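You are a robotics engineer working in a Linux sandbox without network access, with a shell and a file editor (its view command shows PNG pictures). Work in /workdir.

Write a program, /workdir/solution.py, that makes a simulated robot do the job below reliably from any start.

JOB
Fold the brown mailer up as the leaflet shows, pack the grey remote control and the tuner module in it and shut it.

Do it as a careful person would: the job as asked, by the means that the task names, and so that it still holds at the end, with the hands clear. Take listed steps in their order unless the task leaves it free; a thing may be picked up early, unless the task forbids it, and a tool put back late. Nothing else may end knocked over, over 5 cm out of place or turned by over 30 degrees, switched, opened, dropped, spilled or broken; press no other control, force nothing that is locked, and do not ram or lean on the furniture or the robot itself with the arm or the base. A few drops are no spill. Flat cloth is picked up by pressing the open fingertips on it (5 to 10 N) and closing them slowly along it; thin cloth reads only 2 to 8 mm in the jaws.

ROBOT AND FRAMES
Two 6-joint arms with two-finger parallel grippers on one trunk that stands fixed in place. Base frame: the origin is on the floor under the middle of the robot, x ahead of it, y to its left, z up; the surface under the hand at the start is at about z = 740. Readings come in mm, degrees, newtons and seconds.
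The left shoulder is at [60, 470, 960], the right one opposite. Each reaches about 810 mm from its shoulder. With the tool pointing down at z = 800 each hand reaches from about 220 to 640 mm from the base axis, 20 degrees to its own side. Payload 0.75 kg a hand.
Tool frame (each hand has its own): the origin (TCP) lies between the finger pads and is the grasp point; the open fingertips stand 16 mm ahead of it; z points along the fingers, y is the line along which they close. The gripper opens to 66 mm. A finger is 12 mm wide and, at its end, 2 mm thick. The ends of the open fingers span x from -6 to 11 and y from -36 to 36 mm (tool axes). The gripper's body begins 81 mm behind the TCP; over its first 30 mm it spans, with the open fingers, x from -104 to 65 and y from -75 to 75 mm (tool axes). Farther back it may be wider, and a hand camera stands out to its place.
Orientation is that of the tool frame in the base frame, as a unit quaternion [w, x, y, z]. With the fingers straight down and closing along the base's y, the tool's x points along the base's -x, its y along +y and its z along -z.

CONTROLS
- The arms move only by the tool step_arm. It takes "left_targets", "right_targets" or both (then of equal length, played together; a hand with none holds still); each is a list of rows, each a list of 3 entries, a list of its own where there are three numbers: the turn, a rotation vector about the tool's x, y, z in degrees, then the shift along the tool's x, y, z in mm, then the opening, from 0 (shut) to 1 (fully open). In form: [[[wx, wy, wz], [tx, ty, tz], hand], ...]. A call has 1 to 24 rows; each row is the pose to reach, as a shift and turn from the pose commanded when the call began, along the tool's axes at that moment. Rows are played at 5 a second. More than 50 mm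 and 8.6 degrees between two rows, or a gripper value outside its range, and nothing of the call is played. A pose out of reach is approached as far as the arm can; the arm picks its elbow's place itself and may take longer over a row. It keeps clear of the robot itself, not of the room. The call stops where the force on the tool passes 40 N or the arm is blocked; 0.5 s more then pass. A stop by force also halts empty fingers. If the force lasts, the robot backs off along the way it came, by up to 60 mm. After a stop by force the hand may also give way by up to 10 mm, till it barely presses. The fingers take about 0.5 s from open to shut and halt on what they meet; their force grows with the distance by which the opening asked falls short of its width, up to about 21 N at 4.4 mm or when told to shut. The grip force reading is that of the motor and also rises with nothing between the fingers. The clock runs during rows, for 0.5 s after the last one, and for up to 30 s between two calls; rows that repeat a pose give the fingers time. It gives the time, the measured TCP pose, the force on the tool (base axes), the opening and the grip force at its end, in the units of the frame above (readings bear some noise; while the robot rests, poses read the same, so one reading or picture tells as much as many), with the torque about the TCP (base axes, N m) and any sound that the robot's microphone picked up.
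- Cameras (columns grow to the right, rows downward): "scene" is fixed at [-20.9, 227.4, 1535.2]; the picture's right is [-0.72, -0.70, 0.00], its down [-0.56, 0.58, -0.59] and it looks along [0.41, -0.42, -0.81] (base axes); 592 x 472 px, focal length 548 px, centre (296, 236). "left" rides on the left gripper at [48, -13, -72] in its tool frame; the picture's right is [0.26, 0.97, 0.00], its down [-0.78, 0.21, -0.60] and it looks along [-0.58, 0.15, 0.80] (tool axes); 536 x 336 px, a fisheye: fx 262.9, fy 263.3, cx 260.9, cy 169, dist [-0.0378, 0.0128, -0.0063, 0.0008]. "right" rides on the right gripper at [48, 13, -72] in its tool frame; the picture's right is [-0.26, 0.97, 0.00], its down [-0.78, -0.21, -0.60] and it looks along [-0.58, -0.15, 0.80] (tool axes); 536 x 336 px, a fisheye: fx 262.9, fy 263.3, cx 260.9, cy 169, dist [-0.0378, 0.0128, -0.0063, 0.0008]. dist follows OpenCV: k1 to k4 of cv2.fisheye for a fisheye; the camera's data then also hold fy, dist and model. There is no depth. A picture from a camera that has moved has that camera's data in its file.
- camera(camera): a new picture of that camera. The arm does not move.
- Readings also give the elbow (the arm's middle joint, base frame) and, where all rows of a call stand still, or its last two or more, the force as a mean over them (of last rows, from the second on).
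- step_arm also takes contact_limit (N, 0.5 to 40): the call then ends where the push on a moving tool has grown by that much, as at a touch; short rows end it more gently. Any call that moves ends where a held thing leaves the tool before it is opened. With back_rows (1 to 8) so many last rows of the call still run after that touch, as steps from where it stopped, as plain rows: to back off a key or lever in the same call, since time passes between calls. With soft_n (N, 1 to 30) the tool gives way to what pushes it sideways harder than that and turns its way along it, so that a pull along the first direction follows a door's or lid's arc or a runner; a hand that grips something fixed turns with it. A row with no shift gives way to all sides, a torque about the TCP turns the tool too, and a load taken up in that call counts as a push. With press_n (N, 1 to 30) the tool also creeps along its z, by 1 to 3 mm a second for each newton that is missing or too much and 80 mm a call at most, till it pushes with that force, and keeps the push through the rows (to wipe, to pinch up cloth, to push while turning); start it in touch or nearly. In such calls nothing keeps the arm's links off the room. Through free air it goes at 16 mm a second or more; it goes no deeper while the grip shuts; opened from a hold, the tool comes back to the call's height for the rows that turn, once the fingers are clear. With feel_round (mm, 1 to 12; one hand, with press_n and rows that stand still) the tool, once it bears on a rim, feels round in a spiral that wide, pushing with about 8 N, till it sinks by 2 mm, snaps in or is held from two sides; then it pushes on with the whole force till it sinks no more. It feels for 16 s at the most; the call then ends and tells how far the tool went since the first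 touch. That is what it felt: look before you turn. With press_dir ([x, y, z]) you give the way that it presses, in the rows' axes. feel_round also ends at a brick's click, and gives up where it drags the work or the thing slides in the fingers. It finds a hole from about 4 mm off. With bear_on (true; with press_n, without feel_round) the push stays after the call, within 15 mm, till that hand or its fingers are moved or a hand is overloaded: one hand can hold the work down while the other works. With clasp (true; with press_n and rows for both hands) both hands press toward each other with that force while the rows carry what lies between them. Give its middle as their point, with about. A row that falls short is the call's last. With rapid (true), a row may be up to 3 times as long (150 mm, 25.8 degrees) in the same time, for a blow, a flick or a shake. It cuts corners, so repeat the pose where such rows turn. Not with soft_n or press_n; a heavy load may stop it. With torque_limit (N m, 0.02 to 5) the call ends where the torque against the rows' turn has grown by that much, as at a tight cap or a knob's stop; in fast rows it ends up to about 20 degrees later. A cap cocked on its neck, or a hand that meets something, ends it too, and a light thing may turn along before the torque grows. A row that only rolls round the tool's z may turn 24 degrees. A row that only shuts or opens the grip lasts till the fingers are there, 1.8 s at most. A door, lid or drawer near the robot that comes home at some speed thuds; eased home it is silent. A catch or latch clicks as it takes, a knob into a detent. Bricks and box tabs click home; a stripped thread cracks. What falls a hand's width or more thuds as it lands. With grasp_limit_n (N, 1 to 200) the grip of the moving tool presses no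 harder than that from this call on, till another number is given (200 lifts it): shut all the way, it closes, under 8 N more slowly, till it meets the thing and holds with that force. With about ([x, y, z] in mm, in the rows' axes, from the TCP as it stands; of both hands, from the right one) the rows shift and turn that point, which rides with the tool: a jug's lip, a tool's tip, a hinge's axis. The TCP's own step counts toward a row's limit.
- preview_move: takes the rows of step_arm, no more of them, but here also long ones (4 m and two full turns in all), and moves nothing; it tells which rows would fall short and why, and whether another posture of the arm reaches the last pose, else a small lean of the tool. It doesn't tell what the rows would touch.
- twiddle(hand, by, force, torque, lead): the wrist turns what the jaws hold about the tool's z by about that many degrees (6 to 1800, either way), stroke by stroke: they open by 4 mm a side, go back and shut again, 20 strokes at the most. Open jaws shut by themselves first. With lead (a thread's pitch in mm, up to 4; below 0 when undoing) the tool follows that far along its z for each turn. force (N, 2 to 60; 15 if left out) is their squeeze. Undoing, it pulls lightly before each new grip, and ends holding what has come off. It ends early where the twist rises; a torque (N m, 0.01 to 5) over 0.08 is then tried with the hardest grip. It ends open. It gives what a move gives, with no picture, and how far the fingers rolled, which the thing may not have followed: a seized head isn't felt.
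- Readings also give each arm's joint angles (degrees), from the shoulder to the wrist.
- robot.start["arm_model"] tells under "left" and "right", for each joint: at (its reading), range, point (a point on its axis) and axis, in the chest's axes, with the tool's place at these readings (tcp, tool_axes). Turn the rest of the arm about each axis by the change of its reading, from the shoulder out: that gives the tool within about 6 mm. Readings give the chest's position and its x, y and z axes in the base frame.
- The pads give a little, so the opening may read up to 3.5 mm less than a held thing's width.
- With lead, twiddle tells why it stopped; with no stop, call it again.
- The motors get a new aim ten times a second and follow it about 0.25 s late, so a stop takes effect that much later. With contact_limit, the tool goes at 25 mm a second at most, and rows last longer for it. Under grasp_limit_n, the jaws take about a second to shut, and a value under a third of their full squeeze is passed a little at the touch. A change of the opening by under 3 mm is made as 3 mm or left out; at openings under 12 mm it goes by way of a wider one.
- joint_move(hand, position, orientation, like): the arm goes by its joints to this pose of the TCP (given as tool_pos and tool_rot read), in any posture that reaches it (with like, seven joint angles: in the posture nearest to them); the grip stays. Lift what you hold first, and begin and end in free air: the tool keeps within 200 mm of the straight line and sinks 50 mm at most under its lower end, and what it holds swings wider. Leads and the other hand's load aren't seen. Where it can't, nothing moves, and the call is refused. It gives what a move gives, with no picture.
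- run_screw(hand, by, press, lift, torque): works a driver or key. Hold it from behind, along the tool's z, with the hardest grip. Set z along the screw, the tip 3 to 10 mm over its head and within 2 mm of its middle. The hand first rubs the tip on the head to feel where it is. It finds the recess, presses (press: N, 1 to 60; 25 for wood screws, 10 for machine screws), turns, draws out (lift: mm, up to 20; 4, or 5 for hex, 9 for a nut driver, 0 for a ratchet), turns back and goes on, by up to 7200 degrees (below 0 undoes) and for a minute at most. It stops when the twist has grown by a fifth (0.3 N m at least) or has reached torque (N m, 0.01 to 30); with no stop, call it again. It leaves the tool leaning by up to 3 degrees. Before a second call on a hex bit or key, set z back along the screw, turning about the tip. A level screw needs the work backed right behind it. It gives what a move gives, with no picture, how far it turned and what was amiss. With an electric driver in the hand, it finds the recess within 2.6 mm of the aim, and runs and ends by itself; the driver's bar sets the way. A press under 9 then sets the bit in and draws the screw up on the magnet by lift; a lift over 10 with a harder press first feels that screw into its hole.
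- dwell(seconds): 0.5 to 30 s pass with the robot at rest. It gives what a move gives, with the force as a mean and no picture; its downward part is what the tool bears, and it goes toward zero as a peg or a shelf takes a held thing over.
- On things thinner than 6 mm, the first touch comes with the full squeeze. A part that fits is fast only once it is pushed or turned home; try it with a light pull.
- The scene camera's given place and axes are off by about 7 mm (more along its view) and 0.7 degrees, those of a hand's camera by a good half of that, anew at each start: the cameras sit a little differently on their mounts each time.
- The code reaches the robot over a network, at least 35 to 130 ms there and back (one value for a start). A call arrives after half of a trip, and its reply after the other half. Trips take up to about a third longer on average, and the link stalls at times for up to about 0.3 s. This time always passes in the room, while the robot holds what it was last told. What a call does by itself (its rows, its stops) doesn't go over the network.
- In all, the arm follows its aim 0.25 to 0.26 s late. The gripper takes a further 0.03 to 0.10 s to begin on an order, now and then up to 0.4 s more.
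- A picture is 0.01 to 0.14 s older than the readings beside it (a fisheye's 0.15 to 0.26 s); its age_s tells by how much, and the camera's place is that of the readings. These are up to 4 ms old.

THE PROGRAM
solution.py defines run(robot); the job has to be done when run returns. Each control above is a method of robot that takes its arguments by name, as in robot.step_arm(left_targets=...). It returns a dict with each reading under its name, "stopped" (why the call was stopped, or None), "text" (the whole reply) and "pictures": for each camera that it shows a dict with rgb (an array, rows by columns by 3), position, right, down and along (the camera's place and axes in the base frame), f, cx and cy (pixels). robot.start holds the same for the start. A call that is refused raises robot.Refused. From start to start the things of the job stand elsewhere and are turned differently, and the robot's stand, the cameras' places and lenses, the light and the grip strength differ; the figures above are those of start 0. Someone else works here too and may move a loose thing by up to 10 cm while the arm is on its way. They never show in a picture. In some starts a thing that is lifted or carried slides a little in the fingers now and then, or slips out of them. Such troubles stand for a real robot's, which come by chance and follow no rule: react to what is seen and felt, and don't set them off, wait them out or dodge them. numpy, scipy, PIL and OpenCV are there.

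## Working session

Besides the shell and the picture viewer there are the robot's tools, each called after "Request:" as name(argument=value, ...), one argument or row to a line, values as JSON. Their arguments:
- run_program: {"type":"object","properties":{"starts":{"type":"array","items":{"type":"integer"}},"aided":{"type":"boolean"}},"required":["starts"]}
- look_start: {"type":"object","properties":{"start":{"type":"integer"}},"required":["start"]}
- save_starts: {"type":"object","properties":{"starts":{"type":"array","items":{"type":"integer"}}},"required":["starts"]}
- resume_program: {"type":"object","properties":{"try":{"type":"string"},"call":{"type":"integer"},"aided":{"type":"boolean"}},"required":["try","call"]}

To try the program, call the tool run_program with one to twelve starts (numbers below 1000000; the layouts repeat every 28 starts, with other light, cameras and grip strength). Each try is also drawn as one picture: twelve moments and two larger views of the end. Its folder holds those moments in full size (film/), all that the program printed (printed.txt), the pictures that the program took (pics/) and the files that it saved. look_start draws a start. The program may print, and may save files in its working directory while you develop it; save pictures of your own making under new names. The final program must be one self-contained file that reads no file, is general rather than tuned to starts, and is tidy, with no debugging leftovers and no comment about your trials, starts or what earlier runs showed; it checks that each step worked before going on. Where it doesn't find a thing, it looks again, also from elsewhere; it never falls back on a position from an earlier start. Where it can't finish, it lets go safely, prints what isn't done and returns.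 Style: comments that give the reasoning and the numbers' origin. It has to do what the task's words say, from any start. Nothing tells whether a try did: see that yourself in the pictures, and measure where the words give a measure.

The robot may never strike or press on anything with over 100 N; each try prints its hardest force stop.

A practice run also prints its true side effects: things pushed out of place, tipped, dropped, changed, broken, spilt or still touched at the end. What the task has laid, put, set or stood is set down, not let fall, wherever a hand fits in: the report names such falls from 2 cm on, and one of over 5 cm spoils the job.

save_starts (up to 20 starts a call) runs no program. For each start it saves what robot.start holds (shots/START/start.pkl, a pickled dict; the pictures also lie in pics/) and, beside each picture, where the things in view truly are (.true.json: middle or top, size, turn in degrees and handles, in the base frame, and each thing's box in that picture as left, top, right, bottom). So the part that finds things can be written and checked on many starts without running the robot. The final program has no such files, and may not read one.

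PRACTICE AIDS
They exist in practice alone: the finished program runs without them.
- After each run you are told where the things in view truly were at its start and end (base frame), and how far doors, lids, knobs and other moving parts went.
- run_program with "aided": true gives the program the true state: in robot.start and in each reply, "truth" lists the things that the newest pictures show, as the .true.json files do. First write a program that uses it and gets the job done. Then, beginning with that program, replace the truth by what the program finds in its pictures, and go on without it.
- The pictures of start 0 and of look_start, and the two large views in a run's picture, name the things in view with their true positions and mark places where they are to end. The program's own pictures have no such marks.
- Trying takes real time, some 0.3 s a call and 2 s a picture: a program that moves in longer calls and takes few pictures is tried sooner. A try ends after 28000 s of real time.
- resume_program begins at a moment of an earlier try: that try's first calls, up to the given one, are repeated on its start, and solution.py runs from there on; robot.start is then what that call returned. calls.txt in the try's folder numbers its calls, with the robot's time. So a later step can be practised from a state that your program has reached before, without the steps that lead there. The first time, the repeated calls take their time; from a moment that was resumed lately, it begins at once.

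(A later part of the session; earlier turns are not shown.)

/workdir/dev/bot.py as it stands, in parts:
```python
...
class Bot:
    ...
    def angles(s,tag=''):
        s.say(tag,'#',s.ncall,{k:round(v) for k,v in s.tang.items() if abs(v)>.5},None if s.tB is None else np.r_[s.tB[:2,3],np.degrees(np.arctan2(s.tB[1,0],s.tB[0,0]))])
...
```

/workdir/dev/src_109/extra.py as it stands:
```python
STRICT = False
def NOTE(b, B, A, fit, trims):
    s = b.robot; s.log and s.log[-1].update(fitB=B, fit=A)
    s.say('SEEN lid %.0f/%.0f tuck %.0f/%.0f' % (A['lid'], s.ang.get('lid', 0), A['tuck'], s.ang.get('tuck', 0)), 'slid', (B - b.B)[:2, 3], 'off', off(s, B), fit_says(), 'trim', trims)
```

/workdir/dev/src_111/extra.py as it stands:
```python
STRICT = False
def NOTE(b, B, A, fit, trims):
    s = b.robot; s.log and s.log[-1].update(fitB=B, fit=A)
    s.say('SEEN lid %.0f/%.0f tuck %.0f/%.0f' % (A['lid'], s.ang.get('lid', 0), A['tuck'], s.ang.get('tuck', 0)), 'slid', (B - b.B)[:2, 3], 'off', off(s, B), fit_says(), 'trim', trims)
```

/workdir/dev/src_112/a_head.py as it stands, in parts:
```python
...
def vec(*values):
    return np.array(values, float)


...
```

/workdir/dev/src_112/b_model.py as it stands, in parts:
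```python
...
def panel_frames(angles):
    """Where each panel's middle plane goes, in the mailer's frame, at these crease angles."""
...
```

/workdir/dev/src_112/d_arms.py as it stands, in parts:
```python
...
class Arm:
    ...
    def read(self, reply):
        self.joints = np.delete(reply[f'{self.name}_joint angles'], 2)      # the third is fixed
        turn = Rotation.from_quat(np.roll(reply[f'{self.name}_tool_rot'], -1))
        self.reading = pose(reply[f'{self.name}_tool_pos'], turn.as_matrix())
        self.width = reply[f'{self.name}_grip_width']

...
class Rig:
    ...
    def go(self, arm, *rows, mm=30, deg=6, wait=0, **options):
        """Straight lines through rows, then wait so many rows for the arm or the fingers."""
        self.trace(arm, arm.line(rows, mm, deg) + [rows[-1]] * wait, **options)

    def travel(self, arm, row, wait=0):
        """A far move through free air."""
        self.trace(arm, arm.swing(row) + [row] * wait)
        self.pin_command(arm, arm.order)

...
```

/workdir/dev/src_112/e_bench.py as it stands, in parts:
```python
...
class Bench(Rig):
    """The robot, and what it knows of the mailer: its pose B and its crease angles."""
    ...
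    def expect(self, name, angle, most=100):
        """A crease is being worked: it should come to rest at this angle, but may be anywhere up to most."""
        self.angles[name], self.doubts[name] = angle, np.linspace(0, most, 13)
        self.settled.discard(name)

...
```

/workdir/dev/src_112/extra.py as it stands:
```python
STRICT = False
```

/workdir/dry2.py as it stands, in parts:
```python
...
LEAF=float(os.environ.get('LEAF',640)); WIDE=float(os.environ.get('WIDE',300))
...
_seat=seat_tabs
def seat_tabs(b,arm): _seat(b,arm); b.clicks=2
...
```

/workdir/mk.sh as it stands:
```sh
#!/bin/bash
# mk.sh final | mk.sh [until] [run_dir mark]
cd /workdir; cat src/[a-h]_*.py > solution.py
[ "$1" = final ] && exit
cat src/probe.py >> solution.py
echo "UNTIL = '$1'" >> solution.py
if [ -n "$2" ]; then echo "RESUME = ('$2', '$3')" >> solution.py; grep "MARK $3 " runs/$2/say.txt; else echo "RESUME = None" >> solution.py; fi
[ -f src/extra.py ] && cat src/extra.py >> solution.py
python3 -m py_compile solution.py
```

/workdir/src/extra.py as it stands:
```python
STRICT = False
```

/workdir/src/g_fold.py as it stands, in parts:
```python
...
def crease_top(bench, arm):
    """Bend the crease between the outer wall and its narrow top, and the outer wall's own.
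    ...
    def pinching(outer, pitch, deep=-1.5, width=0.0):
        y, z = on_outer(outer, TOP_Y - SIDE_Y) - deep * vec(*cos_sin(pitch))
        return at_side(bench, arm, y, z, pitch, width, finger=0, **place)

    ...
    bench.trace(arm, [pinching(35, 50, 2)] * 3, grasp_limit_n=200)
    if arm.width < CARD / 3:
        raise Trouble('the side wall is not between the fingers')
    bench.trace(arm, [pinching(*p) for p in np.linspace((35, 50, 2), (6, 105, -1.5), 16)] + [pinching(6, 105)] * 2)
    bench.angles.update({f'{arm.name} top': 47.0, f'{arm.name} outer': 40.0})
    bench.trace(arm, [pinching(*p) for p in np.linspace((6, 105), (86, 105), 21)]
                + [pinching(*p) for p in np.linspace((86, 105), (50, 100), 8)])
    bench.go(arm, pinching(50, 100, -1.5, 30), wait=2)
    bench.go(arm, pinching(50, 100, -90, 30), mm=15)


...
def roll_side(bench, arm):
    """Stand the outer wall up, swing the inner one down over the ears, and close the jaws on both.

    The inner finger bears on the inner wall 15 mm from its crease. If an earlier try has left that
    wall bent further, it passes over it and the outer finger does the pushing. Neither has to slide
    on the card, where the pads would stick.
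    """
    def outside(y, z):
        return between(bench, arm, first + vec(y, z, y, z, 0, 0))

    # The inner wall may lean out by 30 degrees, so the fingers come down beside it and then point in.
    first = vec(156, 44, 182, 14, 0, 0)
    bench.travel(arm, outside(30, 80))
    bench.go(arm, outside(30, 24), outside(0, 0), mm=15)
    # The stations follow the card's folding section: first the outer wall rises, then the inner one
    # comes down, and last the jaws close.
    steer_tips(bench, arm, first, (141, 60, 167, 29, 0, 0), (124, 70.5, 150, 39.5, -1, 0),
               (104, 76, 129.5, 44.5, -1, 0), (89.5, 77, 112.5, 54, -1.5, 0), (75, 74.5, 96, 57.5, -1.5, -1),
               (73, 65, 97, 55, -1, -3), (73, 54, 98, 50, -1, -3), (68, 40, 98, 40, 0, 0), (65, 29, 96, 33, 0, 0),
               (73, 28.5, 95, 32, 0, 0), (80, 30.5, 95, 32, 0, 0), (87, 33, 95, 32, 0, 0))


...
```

```bash
cd /workdir && cat dry2.py
```

```text
"""dry2.py first_step B.x B.y yaw [leaf]: kinematic run of solution.py with clearances."""
import sys,pickle,os,inspect
import numpy as np
from scipy.spatial import cKDTree
exec(open('/workdir/solution.py').read())
def _box(x,y,z,step=7.):
    ax=[np.linspace(a,b,max(2,int((b-a)/step)+1)) for a,b in(x,y,z)]; G=np.stack(np.meshgrid(*ax,indexing='ij'),-1); m=np.zeros(G.shape[:3],bool)
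    m[[0,-1]]=True; m[:,[0,-1]]=True; m[:,:,[0,-1]]=True; return G[m]
def _finger(z0,z1):
    out=[]
    for z in np.arange(z0,z1,-4.):
        yi=np.interp(-z,[-16.5,50,74],[0,7,8]); yo=np.interp(-z,[-16.5,20,40,74],[2,20,25,26]); xa=np.interp(-z,[-16.5,42,56],[-3,-25,-19]); xb=np.interp(-z,[-16.5,42,56],[8,26,20])
        out.append(_box((xa,xb),(yi,yo),(z,z+.01),6.))
    return np.concatenate(out)
FT=_finger(16.5,-82)
BODY=np.concatenate([_box((-19,19),(-75,75),(-98,-81)),_box((-37,12),(-18,18),(-134,-87)),_box((-68,-37),(-12,12),(-134,-118)),
    apply(pose((-87,0,-117),rot((0,1,0),25)),_box((-23,23),(-22,22),(-13,13))),_box((-30,38),(-30,30),(-225,-134),12)])
def shape(a,g):
    cam=np.concatenate([_box((44,65),(-13*a.sign-13,-13*a.sign+13),(-92,-70)),_box((20,46),(-13*a.sign-6,-13*a.sign+6),(-90,-84))])
    return np.concatenate([(FT+[0,33*g,0])*[1,s,1] for s in(1,-1)]),np.concatenate([BODY,cam])
def poly_dist(P,poly):
    poly=np.array(poly,float); a=poly; e=np.roll(poly,-1,0)-a; d=P[:,None,:2]-a; t=np.clip((d*e).sum(-1)/(e*e).sum(-1),0,1)
    r=norm(d-t[...,None]*e,axis=-1).min(1)
    cr=((a[:,1]>P[:,None,1])!=((a+e)[:,1]>P[:,None,1]))&(d[...,0]<e[:,0]*d[...,1]/np.where(e[:,1]==0,1e-9,e[:,1]))
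    return np.hypot(np.where(cr.sum(1)%2,0,r),P[:,2])-1.4
LEAF=float(os.environ.get('LEAF',640)); WIDE=float(os.environ.get('WIDE',300))
class Refused(Exception): pass
class Fake:
    Refused=Refused
    def __init__(s,start):
        s.start=start; s.r=dict(start); s.arms={h:Arm(h,k,start) for h,k in(('left',1),('right',-1))}; s.T={h:a.reading for h,a in s.arms.items()}; s.rows=0; s.calls=0
    def step_arm(s,left_targets=None,right_targets=None,**k):
        s.calls+=1; s.rows+=len(left_targets or right_targets)
        for h,rows in(('left',left_targets),('right',right_targets)):
            if rows is None: continue
            assert len(rows)<=24; prev=np.eye(4)
            for w,t,g in rows:
                D=pose(t,from_rotvec(w)); d,a=gap(prev,D); prev=D; assert d<=50 and a<=8.6 and 0<=g<=1,(d,a,g)
                q=s.arms[h].solve(s.T[h]@D); assert joint_margin(q)>0,('limit',q)
            s.T[h]=T=s.T[h]@D; s.r=dict(s.r); s.r[h+'_tool_pos']=T[:3,3].tolist(); s.r[h+'_tool_rot']=np.roll(Rotation.from_matrix(T[:3,:3]).as_quat(),1).tolist(); s.r[h+'_joint angles']=np.insert(q,2,0).tolist(); s.r[h+'_grip_width']=66*g if g else 2 if any(f.function=='hold_front' for f in inspect.stack(0)) else 40
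        return s.r
    def joint_move(s,**k): return s.r
    def check(s,b,orders,who):
        free=any(f.function in('travel','park','scan_table') for f in inspect.stack(0)[:6]); n=len(next(iter(orders.values()))); worst={}; F=panel_frames(b.angles)
        def low(k,v): worst[k]=min(worst.get(k,1e9),v)
        for i in sorted({*range(0,n,2),n-1}):
            rows={a:orders[a][i].row if a in orders else a.row for a in b.arms}; W={a:[apply(r.pose,p) for p in shape(a,r.grip)] for a,r in rows.items()}
            for a in orders:
                h=a.name[0]; P=np.concatenate(W[a]); Q=P[abs(P[:,1])<200]
                if len(Q): low(h+'leaf',((LEAF-Q[:,0])*.866+(Q[:,2]-740)*.5).min()-10)
                low(h+'deck',np.hypot(np.maximum(P[:,0]-185,0),np.maximum(P[:,2]-833,0)).min()-8); low(h+'table',W[a][1][:,2].min()-765)
                Q=P[P[:,2]<860]
                if len(Q) and h=='l': low('wide',WIDE-Q[:,1].max())
                low(h+'joint',joint_margin(orders[a][i].joints)-8)
                if b.B is not None:
                  for name in PANELS:
                    Q=apply(inv(b.B@F[name]),P if free else W[a][1]); Q=Q[abs(Q[:,2])<15]
                    if len(Q): low(h+('~' if free else 'body ')+short(name),poly_dist(Q,PANELS[name][3]).min()-(10 if free else 4))
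            low('hands',cKDTree(np.concatenate(W[b.left])).query(np.concatenate(W[b.right])[::2],distance_upper_bound=60)[0].min()-15)
        bad=' '.join(f'{k}:{v:.0f}' for k,v in worst.items() if v<0)
        if bad: print('  ',who,[f.function for f in inspect.stack(0) if f.function in [x.__name__ for x,_ in STEPS]],bad)
    def prepare(s,b,names,first):
        b.B=on_table(*map(float,sys.argv[2:5])); b.room=LEAF; b.home=on_table(min(WORK_X,LEAF-END_X-8),-10,0)
        k=names.index(sys.argv[1]); A=b.angles; b.left_edge=float(os.environ.get('EDGE',280))
        if k>names.index('prepare_right'): A.update({n:86. for n in A if 'ear' in n}); A.update({n:20. for n in A if 'inner' in n})
        if k>names.index('tilt_back'): A.update(back=16.)
        if k>names.index('tilt_front'): A.update(front=22.)
        if k>names.index('fold_right'): A.update(front=88.,back=88.)
        for side in('left','right'):
            if k>names.index('fold_'+side): A.update({n:90. for n in A if n.startswith(side) and 'wing' not in n})
        if k>names.index('crease_right'): A.update({'tuck':64.,'right wing':91.})
        if k>names.index('crease_left'): A.update({'left wing':91.})
        A['lid']=float(os.environ.get('LID',0)); b.goods={'tuner module':on_table(500,230,50),'remote control':on_table(420,-370,80)}; b.park(*b.arms)
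        return names.index(sys.argv[1])
Bench.look=lambda b,arm=None:None
Bench.measure=lambda *a:True
def _sight(b,arm,sights):
    for x,y,z,hd,p,r in sights:
        R=arm.mirror@aim(hd,p,r)@arm.mirror; T=max([pose(b.B[:3,3]+arm.mirror@(x,y+k,z)-R@TIP,R) for k in(0,40,80,120)],key=lambda T:min(arm.margin(T),10))
        b.travel(arm,Row(T,1.))
    b.park(arm); return True
Bench.sight_blank=_sight; Bench.find_blank=lambda b:None
class Good: share=1; count=100
fit_mailer=lambda v,B,A,l:(B,A,Good)
NOTE=lambda *a:None
locate_goods=lambda b,*a:scan_table(b)
find_block=lambda v,size,*a:(1,SPY[1].goods['tuner module' if size[0]==40 else 'remote control'])
fit_block=lambda v,T,size:(T,Good)
XS=[21,-8,-21,-33,-18,25,25]
def find_inside(b,v,name,r): return XS.pop(0)
def clear_table(b): pass
_seat=seat_tabs
def seat_tabs(b,arm): _seat(b,arm); b.clicks=2
_out=outside
def outside(b,arm,name,r,lid,tuck,R,force=0.,off=0.):
    b.angles['lid']=lid
    if name=='tuck': b.angles['tuck']=tuck
    return _out(b,arm,name,r,lid,tuck,R,0.,off)
if os.environ.get('AGAIN'):
    _ls=lock_side
    def lock_side(b,arm):
        b.angles.update({arm.name+' outer':50.,arm.name+' top':45.,arm.name+' inner':62.}); _ls(b,arm)
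_init=Bench.__init__
def _i(b,r): _init(b,r); SPY.append(b)
Bench.__init__=_i
RESUME=None; STRICT=True; UNTIL=os.environ.get('UNTIL','')
if __name__=='__main__':
    os.makedirs('/tmp/dry',exist_ok=True); os.chdir('/tmp/dry'); f=Fake(pickle.load(open('/workdir/shots/%s/start.pkl'%os.environ.get('S',10),'rb'))); run(f); print(f.calls,'calls',f.rows/5+f.calls*.6,'s')
```

```bash
cd /workdir && sed -n '/the table and the goods/,$p' src/e_bench.py src/f_setup.py
```

```text
# ------------------------------------------------------------------------- the table and the goods

# Where the mailer is worked on. Nearer, the hands meet the robot's deck; farther or to a side,
# they do not reach across it.
WORK_X, WORK_Y = 376, -10


def scan_table(bench, shift=0):
    """Views from three places of either hand, so that together they see past the fingers."""
    views = []
    for x, y in ((380, 440), (270, 190), (330, 330)):
        bench.play({arm: arm.swing(Row(pose((x + shift, (y - shift) * arm.sign, 1000), aim(-10 * arm.sign, 90)), 1.0))
                    for arm in bench.arms})
        views += [bench.look(arm) for arm in bench.arms]
    return views


def map_table(bench, views):
    """Note how far the green mat is free: up to the leaflet's foot, and to a neighbour's place on the left."""
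    blank = Plan.cover(mailer_faces(bench.B, {})[::2], 12)
    bench.mat = Plan.filled((Plan.mean(views, lambda view: view.green, 0) > .5) | blank, 40)
    bench.left_edge = Plan.Y[(bench.mat & (abs(Plan.X - 450) < 150)).mean(1) > .2].max()
    ahead = ~bench.mat & (Plan.X > 500)
    bench.room = np.median([Plan.X[0, row].min(initial=800) for row in ahead[abs(Plan.Y[:, 0]) < 90]])
    bench.area = bench.mat | (Plan.X > 260) & (Plan.X < bench.room - 15) & (Plan.Y < bench.left_edge + 45)
    bench.home = on_table(min(WORK_X, bench.room - END_X - 8), WORK_Y, 0)


def locate_goods(bench, names, views=None):
    """Find goods on the table, roughly."""
    for shift in (0, 45, -30):
        views = views or scan_table(bench, shift)
        allowed = bench.area & ~Plan.cover(mailer_faces(bench.B, bench.angles)[:1])
        # The remote comes first: the tuner's shape would fit on it too, but not the other way round.
        for name in sorted(names):
            score, T = find_block(views, GOODS[name], allowed)
            if score < .6:
                break
            bench.goods[name] = T
            allowed &= ~Plan.cover(block_faces(T, GOODS[name]), 20)
        else:
            return
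        views = None
    raise Trouble(f'the {name} was not found')


def over_block(T, turn, height, back=0.0, grip=1.0):
    """The row for fingers pointing down across a block at T, their tips at a height over its foot."""
    R = aim(turn, 90)
    return Row(T @ pose(height * Z_AXIS + back * R[:, 0] - TIP[2] * R[:, 2], R), grip)


def best_turn(arm, *places):
    """Which way round the hand takes a block: the one that leaves the joints most room."""
    return max((90, -90), key=lambda turn: min(arm.margin(over_block(T, turn, height, back).pose) for T in places
                                               for height, back in ((6, 0), (100, 60))))


def present_turn(arm, T):
    """The way round that is nearest to how the hand stands now."""
    return min((90, -90), key=lambda turn: gap(over_block(T, turn, 0).pose, arm.row.pose)[1])


def hand_for(bench, name):
    return bench.left if bench.goods[name][1, 3] > bench.B[1, 3] else bench.right


def holds(arm):
    return arm.load and arm.width > GOODS[arm.load][0] - 8 and not arm.row.grip


def pick(bench, name):
    """Take a good by its sides; returns the arm."""
    size = GOODS[name]
    for _ in range(4):
        T, arm = bench.goods[name], hand_for(bench, name)
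        turn = best_turn(arm, T)
        # From the first pose the fingers hide nothing of it; the second shows it is still there.
        bench.travel(arm, over_block(T, turn, 100, 60), wait=1)
        view = bench.look(arm)
        _, T = find_block([view], size, np.hypot(Plan.X - T[0, 3], Plan.Y - T[1, 3]) < 40)
        T, fit = fit_block(view, T if T[:3, 0] @ bench.goods[name][:3, 0] > 0 else T @ planar((0, 0, 180)), size)
        if fit.share > .5:
            bench.go(arm, over_block(T, turn, 45), wait=1)
            T, fit = fit_block(bench.look(arm), T, size)
        if fit.share > .5:
            bench.go(arm, over_block(T, turn, 22), over_block(T, turn, 6), mm=8, wait=1)
            bench.grip(arm, 0.0, grasp_limit_n=200)
            if abs(arm.width - size[0]) < 5:
                bench.goods[name], arm.load = T, name
                return arm
            bench.grip(arm, 1.0)
        bench.rise(arm, 90)
        locate_goods(bench, bench.goods)
    raise Trouble(f'the {name} could not be picked up')


def carry(bench, arm, rows):
    """Play rows with a good in the hand, and make sure that it is still there."""
    bench.trace(arm, rows)
    if not holds(arm):
        raise Slipped(f'the {arm.load} slipped')


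def set_down(bench, arm, T):
    """Lower the good in the hand onto the table at T, from just above."""
    turn = present_turn(arm, T)
    carry(bench, arm, arm.line([over_block(T, turn, height, grip=0.0) for height in (36, 12)], mm=15))
    bench.go(arm, over_block(T, turn, 5, grip=0.0), mm=3, wait=1)
    bench.goods[arm.load], arm.load = T, None
    bench.grip(arm, 1.0)
    bench.rise(arm, 90)


def put_back(bench, arm):
    """Return the good in the hand to where it was taken from, passing over the mailer's walls."""
    T = bench.goods[arm.load]
    height = max(TABLE + 135 - arm.row.pose[2, 3], 0)
    carry(bench, arm, arm.line([Row(pose(height * Z_AXIS) @ arm.row.pose, 0.0)], mm=15))
    carry(bench, arm, arm.swing(over_block(T, best_turn(arm, T), 120, grip=0.0)))
    set_down(bench, arm, T)


def move_good(bench, name, spot):
    """Carry a good to a free spot, 3 cm over the table so that it has not far to fall."""
    arm = pick(bench, name)
    T = bench.goods[name]
    turn = present_turn(arm, T)
    goal = max((on_table(*spot, yaw_of(T) + d) for d in range(-75, 76, 15)),
               key=lambda G: min(arm.margin(over_block(G, turn, 6).pose), 20) - abs(G[0, 1]) * 5)
    carry(bench, arm, arm.line([over_block(T, turn, 36, grip=0.0)], mm=15))
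    set_down(bench, arm, goal)


# --------------------------------------------------------------------------------- making room

def slide_path(B, goal, room):
    """Poses of the blank on its way, 5 mm or less apart; the lid's end stays short of room."""
    rim = np.concatenate(mailer_faces(np.eye(4), {}))
    start, end = (vec(*T[:2, 3], yaw_of(T)) for T in (B, goal))
    path = []
    for x, y, yaw in np.linspace(start, end, int(norm((end - start) * (1, 1, 2)) / 5) + 2):
        path.append(on_table(min(x, room - 4 - (rim @ rot(Z_AXIS, yaw)[0]).max()), y, yaw))
    return path


def needed_room(path):
    """Cells of the plan that the blank passes over or that the fingers need beside it."""
    sides = apply(path[-1], [(x, y, 0) for x, y in ((-130, 180), (-70, 275), (45, 275), (125, 180),
                                                    (125, -180), (45, -275), (-70, -275), (-130, -180))])
    swept = [face for B in path[::2] + path[-1:] for face in mailer_faces(B, {})[::2]]
    return Plan.cover(swept, 15) | Plan.cover([sides])


def free_spot(bench, name, needed):
    """The nearest place for a good on its own side: clear of the work, of the mat's edges, and easy to reach."""
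    T, length = bench.goods[name], GOODS[name][1]
    others = Plan.cover([block_faces(P, GOODS[other])[0] for other, P in bench.goods.items() if other != name], 30)
    free = bench.area & (Plan.Y < bench.left_edge) & ~needed & ~others
    space = cv2.distanceTransform(free.astype(np.uint8), cv2.DIST_L2, 5) * Plan.CELL
    reach = np.hypot(Plan.X - 60, Plan.Y - 470 * np.sign(T[1, 3] - bench.B[1, 3]))
    merit = (np.minimum(space, length / 2 + 22) - .05 * np.hypot(Plan.X - T[0, 3], Plan.Y - T[1, 3])
             - np.maximum(reach - 570, 0) - np.maximum(310 - Plan.X, 0))
    spot = np.unravel_index(merit.argmax(), merit.shape)
    return Plan.X[spot], Plan.Y[spot]


def clear_table(bench):
    """Move the goods out of the blank's way and of the place for the work."""
    views = scan_table(bench)
    map_table(bench, views)
    for _ in range(5):
        locate_goods(bench, GOODS, views)
        needed = needed_room(slide_path(bench.B, bench.home, bench.room))
        in_way = [name for name, T in bench.goods.items() if (Plan.cover(block_faces(T, GOODS[name])) & needed).any()]
        if not in_way:
            return
        for name in in_way:
            move_good(bench, name, free_spot(bench, name, needed))
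        views = None
    raise Trouble('no room could be made for the mailer')


def slide_blank(bench, goal, room=np.inf):
    """Draw the blank to a goal with a fingertip on either side wall."""
    for _ in range(5):
        if bench.is_near(goal, 7, 2.5):
            return
        path = [bench.B] + slide_path(bench.B, goal, room)[1:]

        def touch(arm, B, height, force=np.zeros(3)):
            R = aim(-90 * arm.sign, 62)
            return Row(pose(apply(B, (20, 128 * arm.sign, CARD + sole(R, 0) + height)) - R @ TIP, R), 0.0, force)

        def pull(arm, last, B):
            # The card rubs on the mat with 0.4 of the fingers' 5 N.
            way = (touch(arm, B, 0).pose - touch(arm, last, 0).pose)[:3, 3]
            return touch(arm, B, 0, 2 * way / (norm(way) + .5) - 5 * Z_AXIS)

        bench.play({arm: arm.swing(touch(arm, path[0], 80)) for arm in bench.arms})
        bench.play({arm: arm.line([touch(arm, path[0], 8)], mm=15) for arm in bench.arms})
        bench.play({arm: [touch(arm, path[0], 0, -f * Z_AXIS) for f in (0, 2, 4, 5)]
                    + [pull(arm, a, b) for a, b in zip(path, path[1:])] for arm in bench.arms})
        bench.play({arm: [touch(arm, path[-1], 0, -f * Z_AXIS) for f in (5, 5, 2, 0)]
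                    + arm.line([touch(arm, path[-1], 90)]) for arm in bench.arms})
        bench.B = path[-1]
        bench.park(bench.left)
        bench.survey(bench.right)
    raise Trouble('the mailer could not be drawn into place')


def bring_blank(bench):
    clear_table(bench)
    slide_blank(bench, bench.home, bench.room)
    bench.park(*bench.arms)


def set_up(bench):
    bench.park(*bench.arms)
    bench.find_blank()
    bench.calibrate(FIRST_SIGHTS)


def make_room(bench):
    bring_blank(bench)
    bench.calibrate(CLOSE_SIGHTS)
```

```bash
cd /workdir && sed -n '1,/the whole job/p' src/h_pack.py
```

```text
# ------------------------------------------------------------------------------------- packing
# The lid stands over the back wall, so a hand only gets into the tray leaning toward the front.
# Both goods therefore go in at the back, and the first is drawn forward to make room.

INSIDE = ((-35, 90, 190, -80, 85, 0), (-45, 60, 200, -40, 88, 0))      # poses that see the tray's floor


def leaning(bench, turn, x, z, lean, grip=0.0, force=(0, 0, 0)):
    """The row for fingertips in the tray's middle plane, with the jaws closing from front to back."""
    R = rot(Y_AXIS, -lean) @ aim(turn, 90)
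    return Row(bench.B @ pose(vec(x, 0, z) - TIP[2] * R[:, 2], R), grip, bench.B[:3, :3] @ force)


def leaning_turn(bench, arm):
    return max((90, -90), key=lambda turn: arm.margin(leaning(bench, turn, 16, 10, 22).pose))


def has_card(arm):
    """The pads give, so one layer of card reads 1 to 3 mm."""
    return .8 < arm.width < 2 * CARD


def at_front(bench, arm, x, y, z, grip):
    return bench.at(arm, (x, y, z), aim(-90, 85), grip)


def hold_front(bench, arm, x, y):
    """Pinch the front wall from above, slide the tray to x and y by it, and press it down."""
    bench.survey(arm)
    bench.travel(arm, at_front(bench, arm, -75, 220, 100, .45))
    bench.go(arm, *(at_front(bench, arm, x, 28, z, .45) for x, z in ((-75, 90), (-57, 72), (-57, 38))), mm=15, wait=1)
    bench.grip(arm, 0.0, grasp_limit_n=200)
    if not has_card(arm):
        raise Trouble('the front wall is not between the fingers')
    slide_tray(bench, arm, x, y)
    bench.press(arm, 3, 6, 8)


def free_front(bench, arm):
    bench.press(arm, 4, 0)
    bench.grip(arm, .4)
    bench.go(arm, *(at_front(bench, arm, *point, .4) for point in ((-57, 28, 72), (-75, 28, 90), (-75, 220, 100))))
    bench.park(arm)


def put_in(bench, arm, name, x, lean, extra):
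    """Set a good down in the tray at x; its lower edge is 5 mm plus extra over the fingers' reach."""
    bench.survey(arm)
    if not bench.is_near(on_table(WORK_X, WORK_Y, 0), 30, 10):
        hold_front(bench, arm, WORK_X, WORK_Y)
        free_front(bench, arm)
        bench.survey(arm)
    bench.park(arm)
    arm = pick(bench, name)
    turn, width = leaning_turn(bench, arm), GOODS[name][0]
    z = CARD + 5 + width / 2 * cos_sin(lean)[1] + extra

    def row(height, grip=0.0):
        # Going down half as slanted as the hand leans keeps both fingers clear of the walls.
        return leaning(bench, turn, x - (height - z) * np.tan(np.radians(lean)) / 2, height, lean, grip)

    carry(bench, arm, arm.line([Row(pose(90 * Z_AXIS) @ arm.row.pose, 0.0)], mm=15))
    carry(bench, arm, arm.swing(Row(pose(230 * arm.sign * Y_AXIS) @ row(120).pose, 0.0)))
    carry(bench, arm, arm.line([row(120), row(z + 8)], mm=15))
    bench.go(arm, row(z), mm=3, wait=1)
    del bench.goods[name]
    arm.load = None
    bench.grip(arm, (width + 8) / OPEN)
    bench.go(arm, row(z + 25, arm.row.grip), mm=8)
    bench.go(arm, row(130, arm.row.grip), mm=15)
    return arm


def find_inside(bench, view, name, x_range):
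    """How far back in the tray a good lies."""
    allowed = Plan.cover([apply(bench.B, [(x_range[i], y, 0) for i, y in ((0, -55), (1, -55), (1, 55), (0, 55))])])
    score, T = find_block([view], GOODS[name], allowed, CARD)
    T, fit = fit_block(view, pose(CARD * Z_AXIS) @ T, GOODS[name])
    if score < .5 or fit.share < .3:
        raise Trouble(f'the {name} is not in the mailer')
    return (inv(bench.B) @ T)[0, 3]


def shift_tuner(bench, arm, start, end):
    """Move the tuner from one x to another: pushed from behind if the lid lets the hand, else drawn by its top."""
    turn, top = leaning_turn(bench, arm), CARD + GOODS['tuner module'][2]

    def row(x, z, force=(0, 0, 0)):
        # The lean keeps the hand clear of the lid at the back, and the fingers of the front wall ahead.
        return leaning(bench, turn, x, z, np.interp(x, (-18, 27), (15, 26)), force=force)

    if end < start < -5:
        # The slanting finger meets the tuner's upper edge with its tip 28 mm from the middle.
        start, end, z, force = start + 33, end + 28, top - 6, (0, 0, 0)
    else:
        spot = 12 if start < end else 6
        start, end, z, force = start + spot, end + spot, top - 1, (.7 * np.sign(end - start), 0, -3)
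    bench.travel(arm, row(-12, 130))
    bench.go(arm, row(max(start - 6, -18), z + 25), mm=15)
    bench.go(arm, row(start, z), mm=4, wait=1)
    bench.trace(arm, [row(x, z, force) for x in (start, *np.linspace(start, end, 12))])
    bench.go(arm, row(end - 2, 60), row(-12, 130), mm=12)


def settle_tuner(bench, arm, search, wanted):
    """Look for the tuner within one range of x and bring it into another; returns the last view."""
    for _ in range(7):
        view = bench.survey(arm, INSIDE)
        x = find_inside(bench, view, 'tuner module', search)
        if wanted[0] < x < wanted[1]:
            return view
        shift_tuner(bench, arm, x, np.mean(wanted))
    raise Trouble('the tuner module could not be brought to its place in the mailer')


def pack(bench, name, *place):
    """Put a good in, unless an earlier try did; returns a hand to look into the tray with."""
    return put_in(bench, hand_for(bench, name), name, *place) if name in bench.goods else bench.right


def pack_tuner(bench):
    arm = pack(bench, 'tuner module', 16, 22, 0)
    settle_tuner(bench, arm, (-36, 36), (-30, -16))     # leaves 45 mm or more for the remote
    bench.park(arm)


def pack_remote(bench):
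    arm = pack(bench, 'remote control', 28, 27, 3)
    # The opening fingers push the tuner forward, but the tuck has to come down in front of it.
    find_inside(bench, settle_tuner(bench, arm, (-36, -5), (-29, -8)), 'remote control', (5, 36))
    bench.park(arm)


# ------------------------------------------------------------------------------ shutting the lid

SHUT_X = 360        # the lid's top is reached only this near


def crease_tuck(bench, arm):
    """Pinch the tuck from the side and roll it to 127 degrees; it springs back to about 60.

    Much more would slacken the tuck, whose spring is what holds the shut lid down.
    """
    def row(angle, y=53, grip=0.0):
        # The lid is drawn back meanwhile, so that the tuck's edge misses the hand that holds the tray.
        lid = np.interp(angle, (70, 127), (bench.angles['lid'], -12))
        T = panel_frames({**bench.angles, 'lid': lid, 'tuck': angle})['tuck']
        T = T @ pose((TUCK_X + 35, y, 0), aim(-90, 0, 90))
        return bench.at(arm, T[:3, 3], T[:3, :3], grip)

    now = bench.angles['tuck']
    bench.expect('tuck', now)
    bench.travel(arm, row(now, 170, .6))
    bench.go(arm, row(now, 53, .6), mm=15, wait=1)
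    bench.grip(arm, 0.0, grasp_limit_n=200)
    bench.trace(arm, map(row, [*np.arange(now, 127, 4.5), 127, 127, *range(120, 65, -6)]))
    # From above the bent tuck is seen edge-on, so its having stayed in the jaws is the better proof.
    if not has_card(arm):
        raise Trouble('the tuck is not between the fingers')
    bench.settle(['tuck'], 60)
    bench.grip(arm, .4)
    bench.go(arm, row(66, 170, .4), mm=15)


def crease_wing(bench, arm):
    """Sweep a wing round with one fingertip and press it flat on the lid; it springs back to square."""
    lid, name = panel_frames(bench.angles)['lid'], f'{arm.name} wing'

    def row(out, ahead, grip=1.0, force=(0, 0)):
        # Low on the wing, so that the push bends the wing's crease and not the lid's.
        T = lid @ pose((LID_X + 57, WING_Y + out, ahead), aim(-90, 0, -90) @ rot(Y_AXIS, 15))
        return bench.at(arm, T[:3, 3], T[:3, :3], grip, -1, lid[:3, :3] @ (0, *force))

    def behind(angle):
        (c, s), r = cos_sin(angle), np.interp(angle, (30, 90), (45, 39))
        give = np.interp(angle, (0, 25, 50, 100), (0, 6, 6, 0))         # the lid yields to the push
        return row(r * c + 2 * s, r * s - 2 * c + give, force=(-s, c))

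    bench.expect(name, 91)
    bench.travel(arm, Row(pose(50 * Z_AXIS) @ row(130, -22).pose, 1.0))
    bench.go(arm, row(80, -22), row(45, -22), mm=15)
    bench.trace(arm, map(behind, range(-20, 143, 6)))
    bench.trace(arm, [row(-32, HALF + 33 * g, g) for g in (.8, .6, .4, .2, .1, 0, 0, 0)], grasp_limit_n=10)
    bench.trace(arm, [row(-32, HALF + 33 * g, g) for g in (.3, .6, 1)]
                + [row(*p) for p in ((-20, 42), (0, 45), (20, 42), (40, 40), (70, 40), (100, 40))], grasp_limit_n=200)


def crease_lid(bench, arm, y):
    """Crease the wing on this hand's side, and the tuck, while the other hand holds the tray at y."""
    holder, wing = bench.other(arm), f'{arm.name} wing'
    hold_front(bench, holder, SHUT_X, y)
    bench.survey(arm, (ASIDE, ABOVE))
    if 'tuck' not in bench.settled:
        crease_tuck(bench, arm)
    if bench.angles[wing] < 78:
        crease_wing(bench, arm)
    bench.park(arm)
    free_front(bench, holder)
    bench.survey(holder)
    bench.park(holder)
    if bench.angles[wing] < 78:
        raise Trouble(f'the {wing} does not stay folded')


def crease_right(bench):
    crease_lid(bench, bench.right, 0)


def crease_left(bench):
    # The left hand will lie level, 12 cm over the table, and has to clear the neighbour's things.
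    crease_lid(bench, bench.left, min(bench.left_edge - 305, 0))


def outside(bench, arm, name, r, lid, tuck, R, force=0.0, off=0.0):
    """The row for shut fingertips on the outside of the lid or the tuck, r from its crease."""
    T = panel_frames({'back': 90, 'lid': lid, 'tuck': tuck})[name]
    inward = T[:3, 2]
    corner = abs(inward @ R[:, :2]) @ (5.5, 2)      # their end, 11 by 4 mm, touches with a corner
    return bench.at(arm, apply(T, (PANELS[name][1][0] + r, 0, -HALF - corner - off)), R, force=force * inward)


def tuck_in(bench):
    """Fold the tuck under and tip the lid, till the tuck is behind the front wall; then press the lid home.

    The tuck's edge clears that wall only if it is bent by 104 degrees when the lid passes 60; 120
    leaves 15 mm to spare. The left fingertips bend the tuck, near its edge where that takes least
    force. The right ones tip the lid, at the height where both pushes on the light box about cancel.
    """
    left, right = bench.arms
    slid, trim = np.zeros(3), np.zeros(3)

    def on_tuck(lid, tuck, r, force=0.0, off=0.0):
        R = aim(-20, np.interp(lid + tuck, (100, 165), (70, 55)))
        row = outside(bench, left, 'tuck', r, lid, tuck, R, force, off)
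        return row._replace(pose=pose(slid + trim) @ row.pose)

    def on_lid(lid, r, force=0.0, off=0.0):
        return outside(bench, right, 'lid', r, lid, 0, aim(-121, 43, 45), force, off)

    def step(start, end, arms):
        paths = {left: [], right: []}
        for lid, tuck, on_left, on_right in np.linspace(start, end, 6)[1:]:
            bend = 1.55 * max(tuck - 62, 0) / on_left       # the tuck's spring, in N mm a degree
            backward = -bend * cos_sin(lid + tuck)[0]
            paths[left].append(on_tuck(lid, tuck, on_left, bend))
            # The right hand takes that push, beyond the table's friction, and as much again for the lid's spring.
            paths[right].append(on_lid(lid, on_right, 2 * max(backward - .3, 0)))
        bench.play({arm: paths[arm] for arm in arms})
        # The left arm yields by up to 6 mm a newton here, so most of what it falls short is added to its rows.
        trim[:] += .6 * (apply(left.row.pose, TIP) - trim - apply(left.tool(), TIP))

    def follow_box(lid, tuck):
        """If the box slides all the same, the left hand has to go with it, or the tuck unbends."""
        view, B, angles = bench.look(left), pose(slid) @ bench.B, {**bench.angles, 'lid': lid, 'tuck': tuck}
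        for _ in range(2):
            B, angles, fit = fit_mailer(view, B, angles, {'lid': 10, 'tuck': 10})
        if fit.count > 40 and fit.share > .5:
            slid[:] += ((B - bench.B)[:3, 3] - slid).clip(-12, 12)

    # The lid's and the tuck's angle, and how far from their creases the left and the right hand touch them.
    stations = vec((0, 63, 45, 62), (5, 78, 45, 62), (10, 94, 45, 62), (19, 104, 45, 62), (28, 113, 45, 62),
                   (35, 117, 45, 62), (42, 120, 45, 62), (49, 120, 45, 62), (56, 120, 44, 62), (62, 120, 37, 62),
                   (67, 117, 32, 62))
    alone = 2           # steps of the left hand before the lid leans enough for the right to get at it
    if bench.angles['lid'] > 25:
        # After a miss the lid rests half shut, and must not sink further till the tuck is bent.
        alone, stations[:, 3] = 0, np.interp(stations[:, 0], (28, 49), (16, 62))
    stations[:, 0] = stations[:, 0].clip(bench.angles['lid'])
    bench.travel(left, Row(pose((0, 100, 10)) @ on_tuck(*stations[0, :3], 0, 30).pose, 0.0))
    for off in (16, 7):
        bench.go(left, on_tuck(*stations[0, :3], 0, off), mm=12)
    for start, end in zip(stations[:alone], stations[1:]):
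        step(start, end, [left])
    lid, r = stations[alone, [0, 3]]
    bench.travel(right, Row(pose((0, -130, 60)) @ on_lid(lid, r, 0, 22).pose, 0.0))
    bench.go(right, on_lid(lid, r, 0, 22), mm=12)
    bench.go(right, on_lid(lid, r), mm=6)
    for start, end in zip(stations[alone:], stations[alone + 1:]):
        follow_box(*start[:2])
        step(start, end, bench.arms)
    # The left fingertips, now just over the front wall, stay till the tuck's edge is well down behind it.
    bench.play({left: [on_tuck(67, 111, 32, 1.8)], right: [on_lid(lid, 62, 5) for lid in (69, 71, 73, 75)]})
    bench.play({left: [on_tuck(67, 100, 32, 0, off) for off in (0, 8, 16, 25, 35)],
                right: [on_lid(lid, 62, 5) for lid in (76, 78, 80, 82, 85)]})
    bench.trace(right, [on_lid(90, 62, force) for force in (6, 7, 8, 8, 6, 3, 0)])
    bench.play({arm: arm.line([Row(pose(90 * Z_AXIS) @ arm.row.pose, 0.0)]) for arm in bench.arms})
    bench.park(*bench.arms)


def press_lid(bench, arm):
    """Press on the lid near its front; returns how far it then stands over the walls."""
    def row(force, off=0):
        return outside(bench, arm, 'lid', 92, 90, 90, aim(-60, 85), force, off)

    bench.travel(arm, row(0, 70))
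    bench.go(arm, row(0, 15), mm=15)
    bench.trace(arm, [row(0, off) for off in (12, 9, 6, 3, 0)] + [row(force) for force in (2, 4, 6, 6)])
    height = (arm.tool() - arm.row.pose)[2, 3]
    bench.rise(arm, 70)
    return height


def check_lid(bench):
    """A lid whose tuck has missed springs back to about 50 degrees, which shows best from the side."""
    bench.expect('lid', 90, 90)
    bench.angles['tuck'] = 90.0
    bench.survey(bench.right, ((-20, 170, 150, -90, 65, 0), ASIDE))
    if bench.angles['lid'] < 75:
        bench.expect('tuck', 50)
        raise Trouble('the lid did not stay shut')


def shut_lid(bench):
    if bench.angles['lid'] < 75:
        if not bench.is_near(on_table(SHUT_X, bench.B[1, 3], 0), 14, 5) and bench.angles['lid'] < 20:
            hold_front(bench, bench.right, SHUT_X, 0)
            free_front(bench, bench.right)
        bench.survey(bench.left, (ASIDE, ABOVE))
        bench.park(bench.left)
        bench.doubts['lid'] = np.linspace(0, 90, 13)
        tuck_in(bench)
    check_lid(bench)
    if press_lid(bench, bench.right) > 7:
        raise Trouble('something keeps the lid from shutting fully')
    check_lid(bench)
    bench.park(bench.right)


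# ----------------------------------------------------------------------------------- the whole job
```

```bash
cd /workdir && python3 - <<'E'
s=open('dry2.py').read()
s=s.replace("any(f.function=='hold_front' for f","any(f.function in('hold_front','crease_tuck','crease_top') for f")
s=s.replace("for i in sorted({*range(0,n,2),n-1}):","for i in (range(n) if free else sorted({*range(0,n,2),n-1})):")
s=s.replace("Q=Q[abs(Q[:,2])<15]","Q=Q[abs(Q[:,2])<MARGIN+5]").replace("-(10 if free else 4))","-(MARGIN if free else 4))")
s=s.replace("LEAF=float(","MARGIN=float(os.environ.get('MARGIN',10)); LEAF=float(",1)
s=s.replace("def seat_tabs(b,arm): _seat(b,arm); b.clicks=2","def seat_tabs(b,arm): _seat(b,arm); b.clicks=2; b.angles.update({arm.name+' '+n:90. for n in('outer','top','inner')})\n_expect=Bench.expect\ndef expect(b,name,angle,most=100):\n    if name.endswith(' top'): b.angles[name[:-3]+'inner']=90.; angle=90.\n    _expect(b,name,angle,most)\nBench.expect=expect\n_ct=crease_top\ndef crease_top(b,arm): _ct(b,arm); b.angles.update({arm.name+' outer':38.,arm.name+' top':46.,arm.name+' inner':float(os.environ.get('INN',12))})")
open('dry2.py','w').write(s)
E
./mk.sh ""; (MARGIN=22 EDGE=265 python3 dry2.py prepare_left 376 -10 0 2>&1 | cut -c1-200)
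```

```text
   prop_front:3 ['fold_right'] ltable:-9 lbody front:-2
   prop_front:4 ['fold_right'] ltable:-16 lbody front:-5 lbody lfear:-3
   prop_front:6 ['fold_right'] ltable:-16 lbody front:-5 lbody lfear:-3
   raise_back:12 ['fold_right'] r~lid:-14 r~tuck:-23 r~rwin:-23
   raise_back:16 ['fold_right'] ltable:-16 lbody front:-5 lbody lfear:-3
   crease_top:26 ['fold_right'] rbody rinn:-4
   roll_side:12 ['fold_right'] r~rinn:-8
   steer_tips:1 ['fold_right'] rbody lid:-0 rbody tuck:-2
   seat_tabs:5 ['fold_right'] rbody tuck:-2
   seat_tabs:6 ['fold_right'] rbody lid:-2 rbody tuck:-3 rbody rwin:-1
   seat_tabs:7 ['fold_right'] rbody rinn:-2
   lock_side:19 ['fold_right'] r~tuck:-11
   press_top:4 ['fold_right'] rbody tuck:-0
   fold_right:19 ['fold_right'] ltable:-16 lbody front:-5 lbody lfear:-3
   fold_left:18 ['fold_left'] rbody front:-0
   fold_left:19 ['fold_left'] rbody front:-0
   fold_left:20 ['fold_left'] rbody front:-0
   crease_top:26 ['fold_left'] lbody linn:-4
   roll_side:12 ['fold_left'] l~tuck:-1 l~linn:-12
   steer_tips:1 ['fold_left'] ljoint:-1 lbody lid:-0 lbody tuck:-2 hands:-3
   seat_tabs:5 ['fold_left'] lbody tuck:-2
   seat_tabs:6 ['fold_left'] lbody lid:-2 lbody tuck:-3 lbody lwin:-1
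   seat_tabs:7 ['fold_left'] lbody linn:-2
   lock_side:19 ['fold_left'] l~tuck:-10
   press_top:4 ['fold_left'] lbody tuck:-0
   fold_left:28 ['fold_left'] r~rwin:-2
   pick:7 ['pack_tuner'] wide:-12
   pick:12 ['pack_tuner'] wide:-8
   shift_tuner:16 ['pack_tuner'] lbody lid:-1
   shift_tuner:17 ['pack_tuner'] lbody lid:-1
   settle_tuner:3 ['pack_remote'] r~tuck:-1
   slide_tray:3 ['crease_left'] rbody rwin:-3
ok
360 calls 869.4 s
```

```bash
cd /workdir && python3 - <<'E'
p='src/g_fold.py'; s=open(p).read()
s=s.replace("bench.go(arm, pinching(50, 100, -90, 30), mm=15)","bench.go(arm, pinching(50, 100, -125, 30), mm=15)")
old=s[s.index("    # The inner wall may lean out by 30"):s.index("    # The stations follow the card's")]
new='''    # The wrist's swing dips by 35 mm, so it is made well over the inner wall's edge (108 mm up).
    # That wall may lean out, so the fingers come down beside it and then go in along themselves.
    first = vec(156, 44, 182, 14, 0, 0)
    bench.travel(arm, outside(30, 120))
    bench.go(arm, outside(30, 24), outside(0, 0), mm=15)
'''
open(p,'w').write(s.replace(old,new))
s=open('dry2.py').read()
s=s.replace("    _expect(b,name,angle,most)\n","    old=b.angles[name]; _expect(b,name,angle,most)\n    if inspect.stack(0)[1].function in('raise_back','raise_front','crease_wing','crease_ear','tilt_wall','bend_inner'): PENDING[name]=old\nPENDING={}\n")
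s=s.replace("F=panel_frames(b.angles)\n","F=panel_frames({**b.angles,**(PENDING if free else {})}); PENDING.clear()\n")
open('dry2.py','w').write(s)
E
./mk.sh ""; for a in "265 376 -10 0" "350 390 -22 5" "300 362 5 -5"; do set -- $a; echo "== $a"; (MARGIN=25 EDGE=$1 python3 dry2.py prepare_left $2 $3 $4 2>&1 | grep -E '~|FAIL|ok|joint|hands|leaf|deck' | sed -E 's/ [lr]body [a-z]*:-?[0-9]+//g' | cut -c1-200); done
```

```text
== 265 376 -10 0
   check_upright:2 ['fold_right'] r~tuck:-2
   lock_side:19 ['fold_right'] r~tuck:-14
   steer_tips:1 ['fold_left'] ljoint:-1 hands:-3
   lock_side:19 ['fold_left'] l~front:-1 l~tuck:-13
   fold_left:28 ['fold_left'] r~rwin:-5
   settle_tuner:3 ['pack_tuner'] l~tuck:-2
   settle_tuner:3 ['pack_tuner'] l~tuck:-2
   settle_tuner:3 ['pack_tuner'] l~tuck:-2
   settle_tuner:3 ['pack_remote'] r~lid:-2 r~tuck:-4
   settle_tuner:3 ['pack_remote'] r~tuck:-2
ok
== 350 390 -22 5
   check_upright:2 ['fold_right'] r~tuck:-2
   lock_side:19 ['fold_right'] r~tuck:-14
   steer_tips:1 ['fold_left'] wide:-2 ljoint:-0 hands:-3
   lock_side:19 ['fold_left'] l~tuck:-14
   fold_left:28 ['fold_left'] r~rwin:-5
   settle_tuner:3 ['pack_tuner'] l~tuck:-2
   settle_tuner:3 ['pack_tuner'] l~tuck:-2
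   settle_tuner:3 ['pack_tuner'] l~tuck:-2
   settle_tuner:3 ['pack_remote'] r~lid:-2 r~tuck:-4
   settle_tuner:3 ['pack_remote'] r~tuck:-2
ok
== 300 362 5 -5
   check_upright:2 ['fold_right'] r~tuck:-2
   lock_side:19 ['fold_right'] r~tuck:-14
   steer_tips:1 ['fold_left'] ljoint:-0 hands:-3
   lock_side:19 ['fold_left'] l~tuck:-14
   fold_left:28 ['fold_left'] r~rwin:-5
   settle_tuner:3 ['pack_tuner'] l~tuck:-2
   settle_tuner:3 ['pack_tuner'] l~tuck:-2
   settle_tuner:3 ['pack_tuner'] l~tuck:-2
   settle_tuner:3 ['pack_remote'] r~lid:-2 r~tuck:-4
   settle_tuner:3 ['pack_remote'] r~tuck:-2
ok
```

```bash
cd /workdir && ./mk.sh final && awk 'length>120' solution.py | wc -l; md5sum solution.py
```

```text
0
bd9fa0325530b7b3565eb0c92cd886ab  solution.py
```

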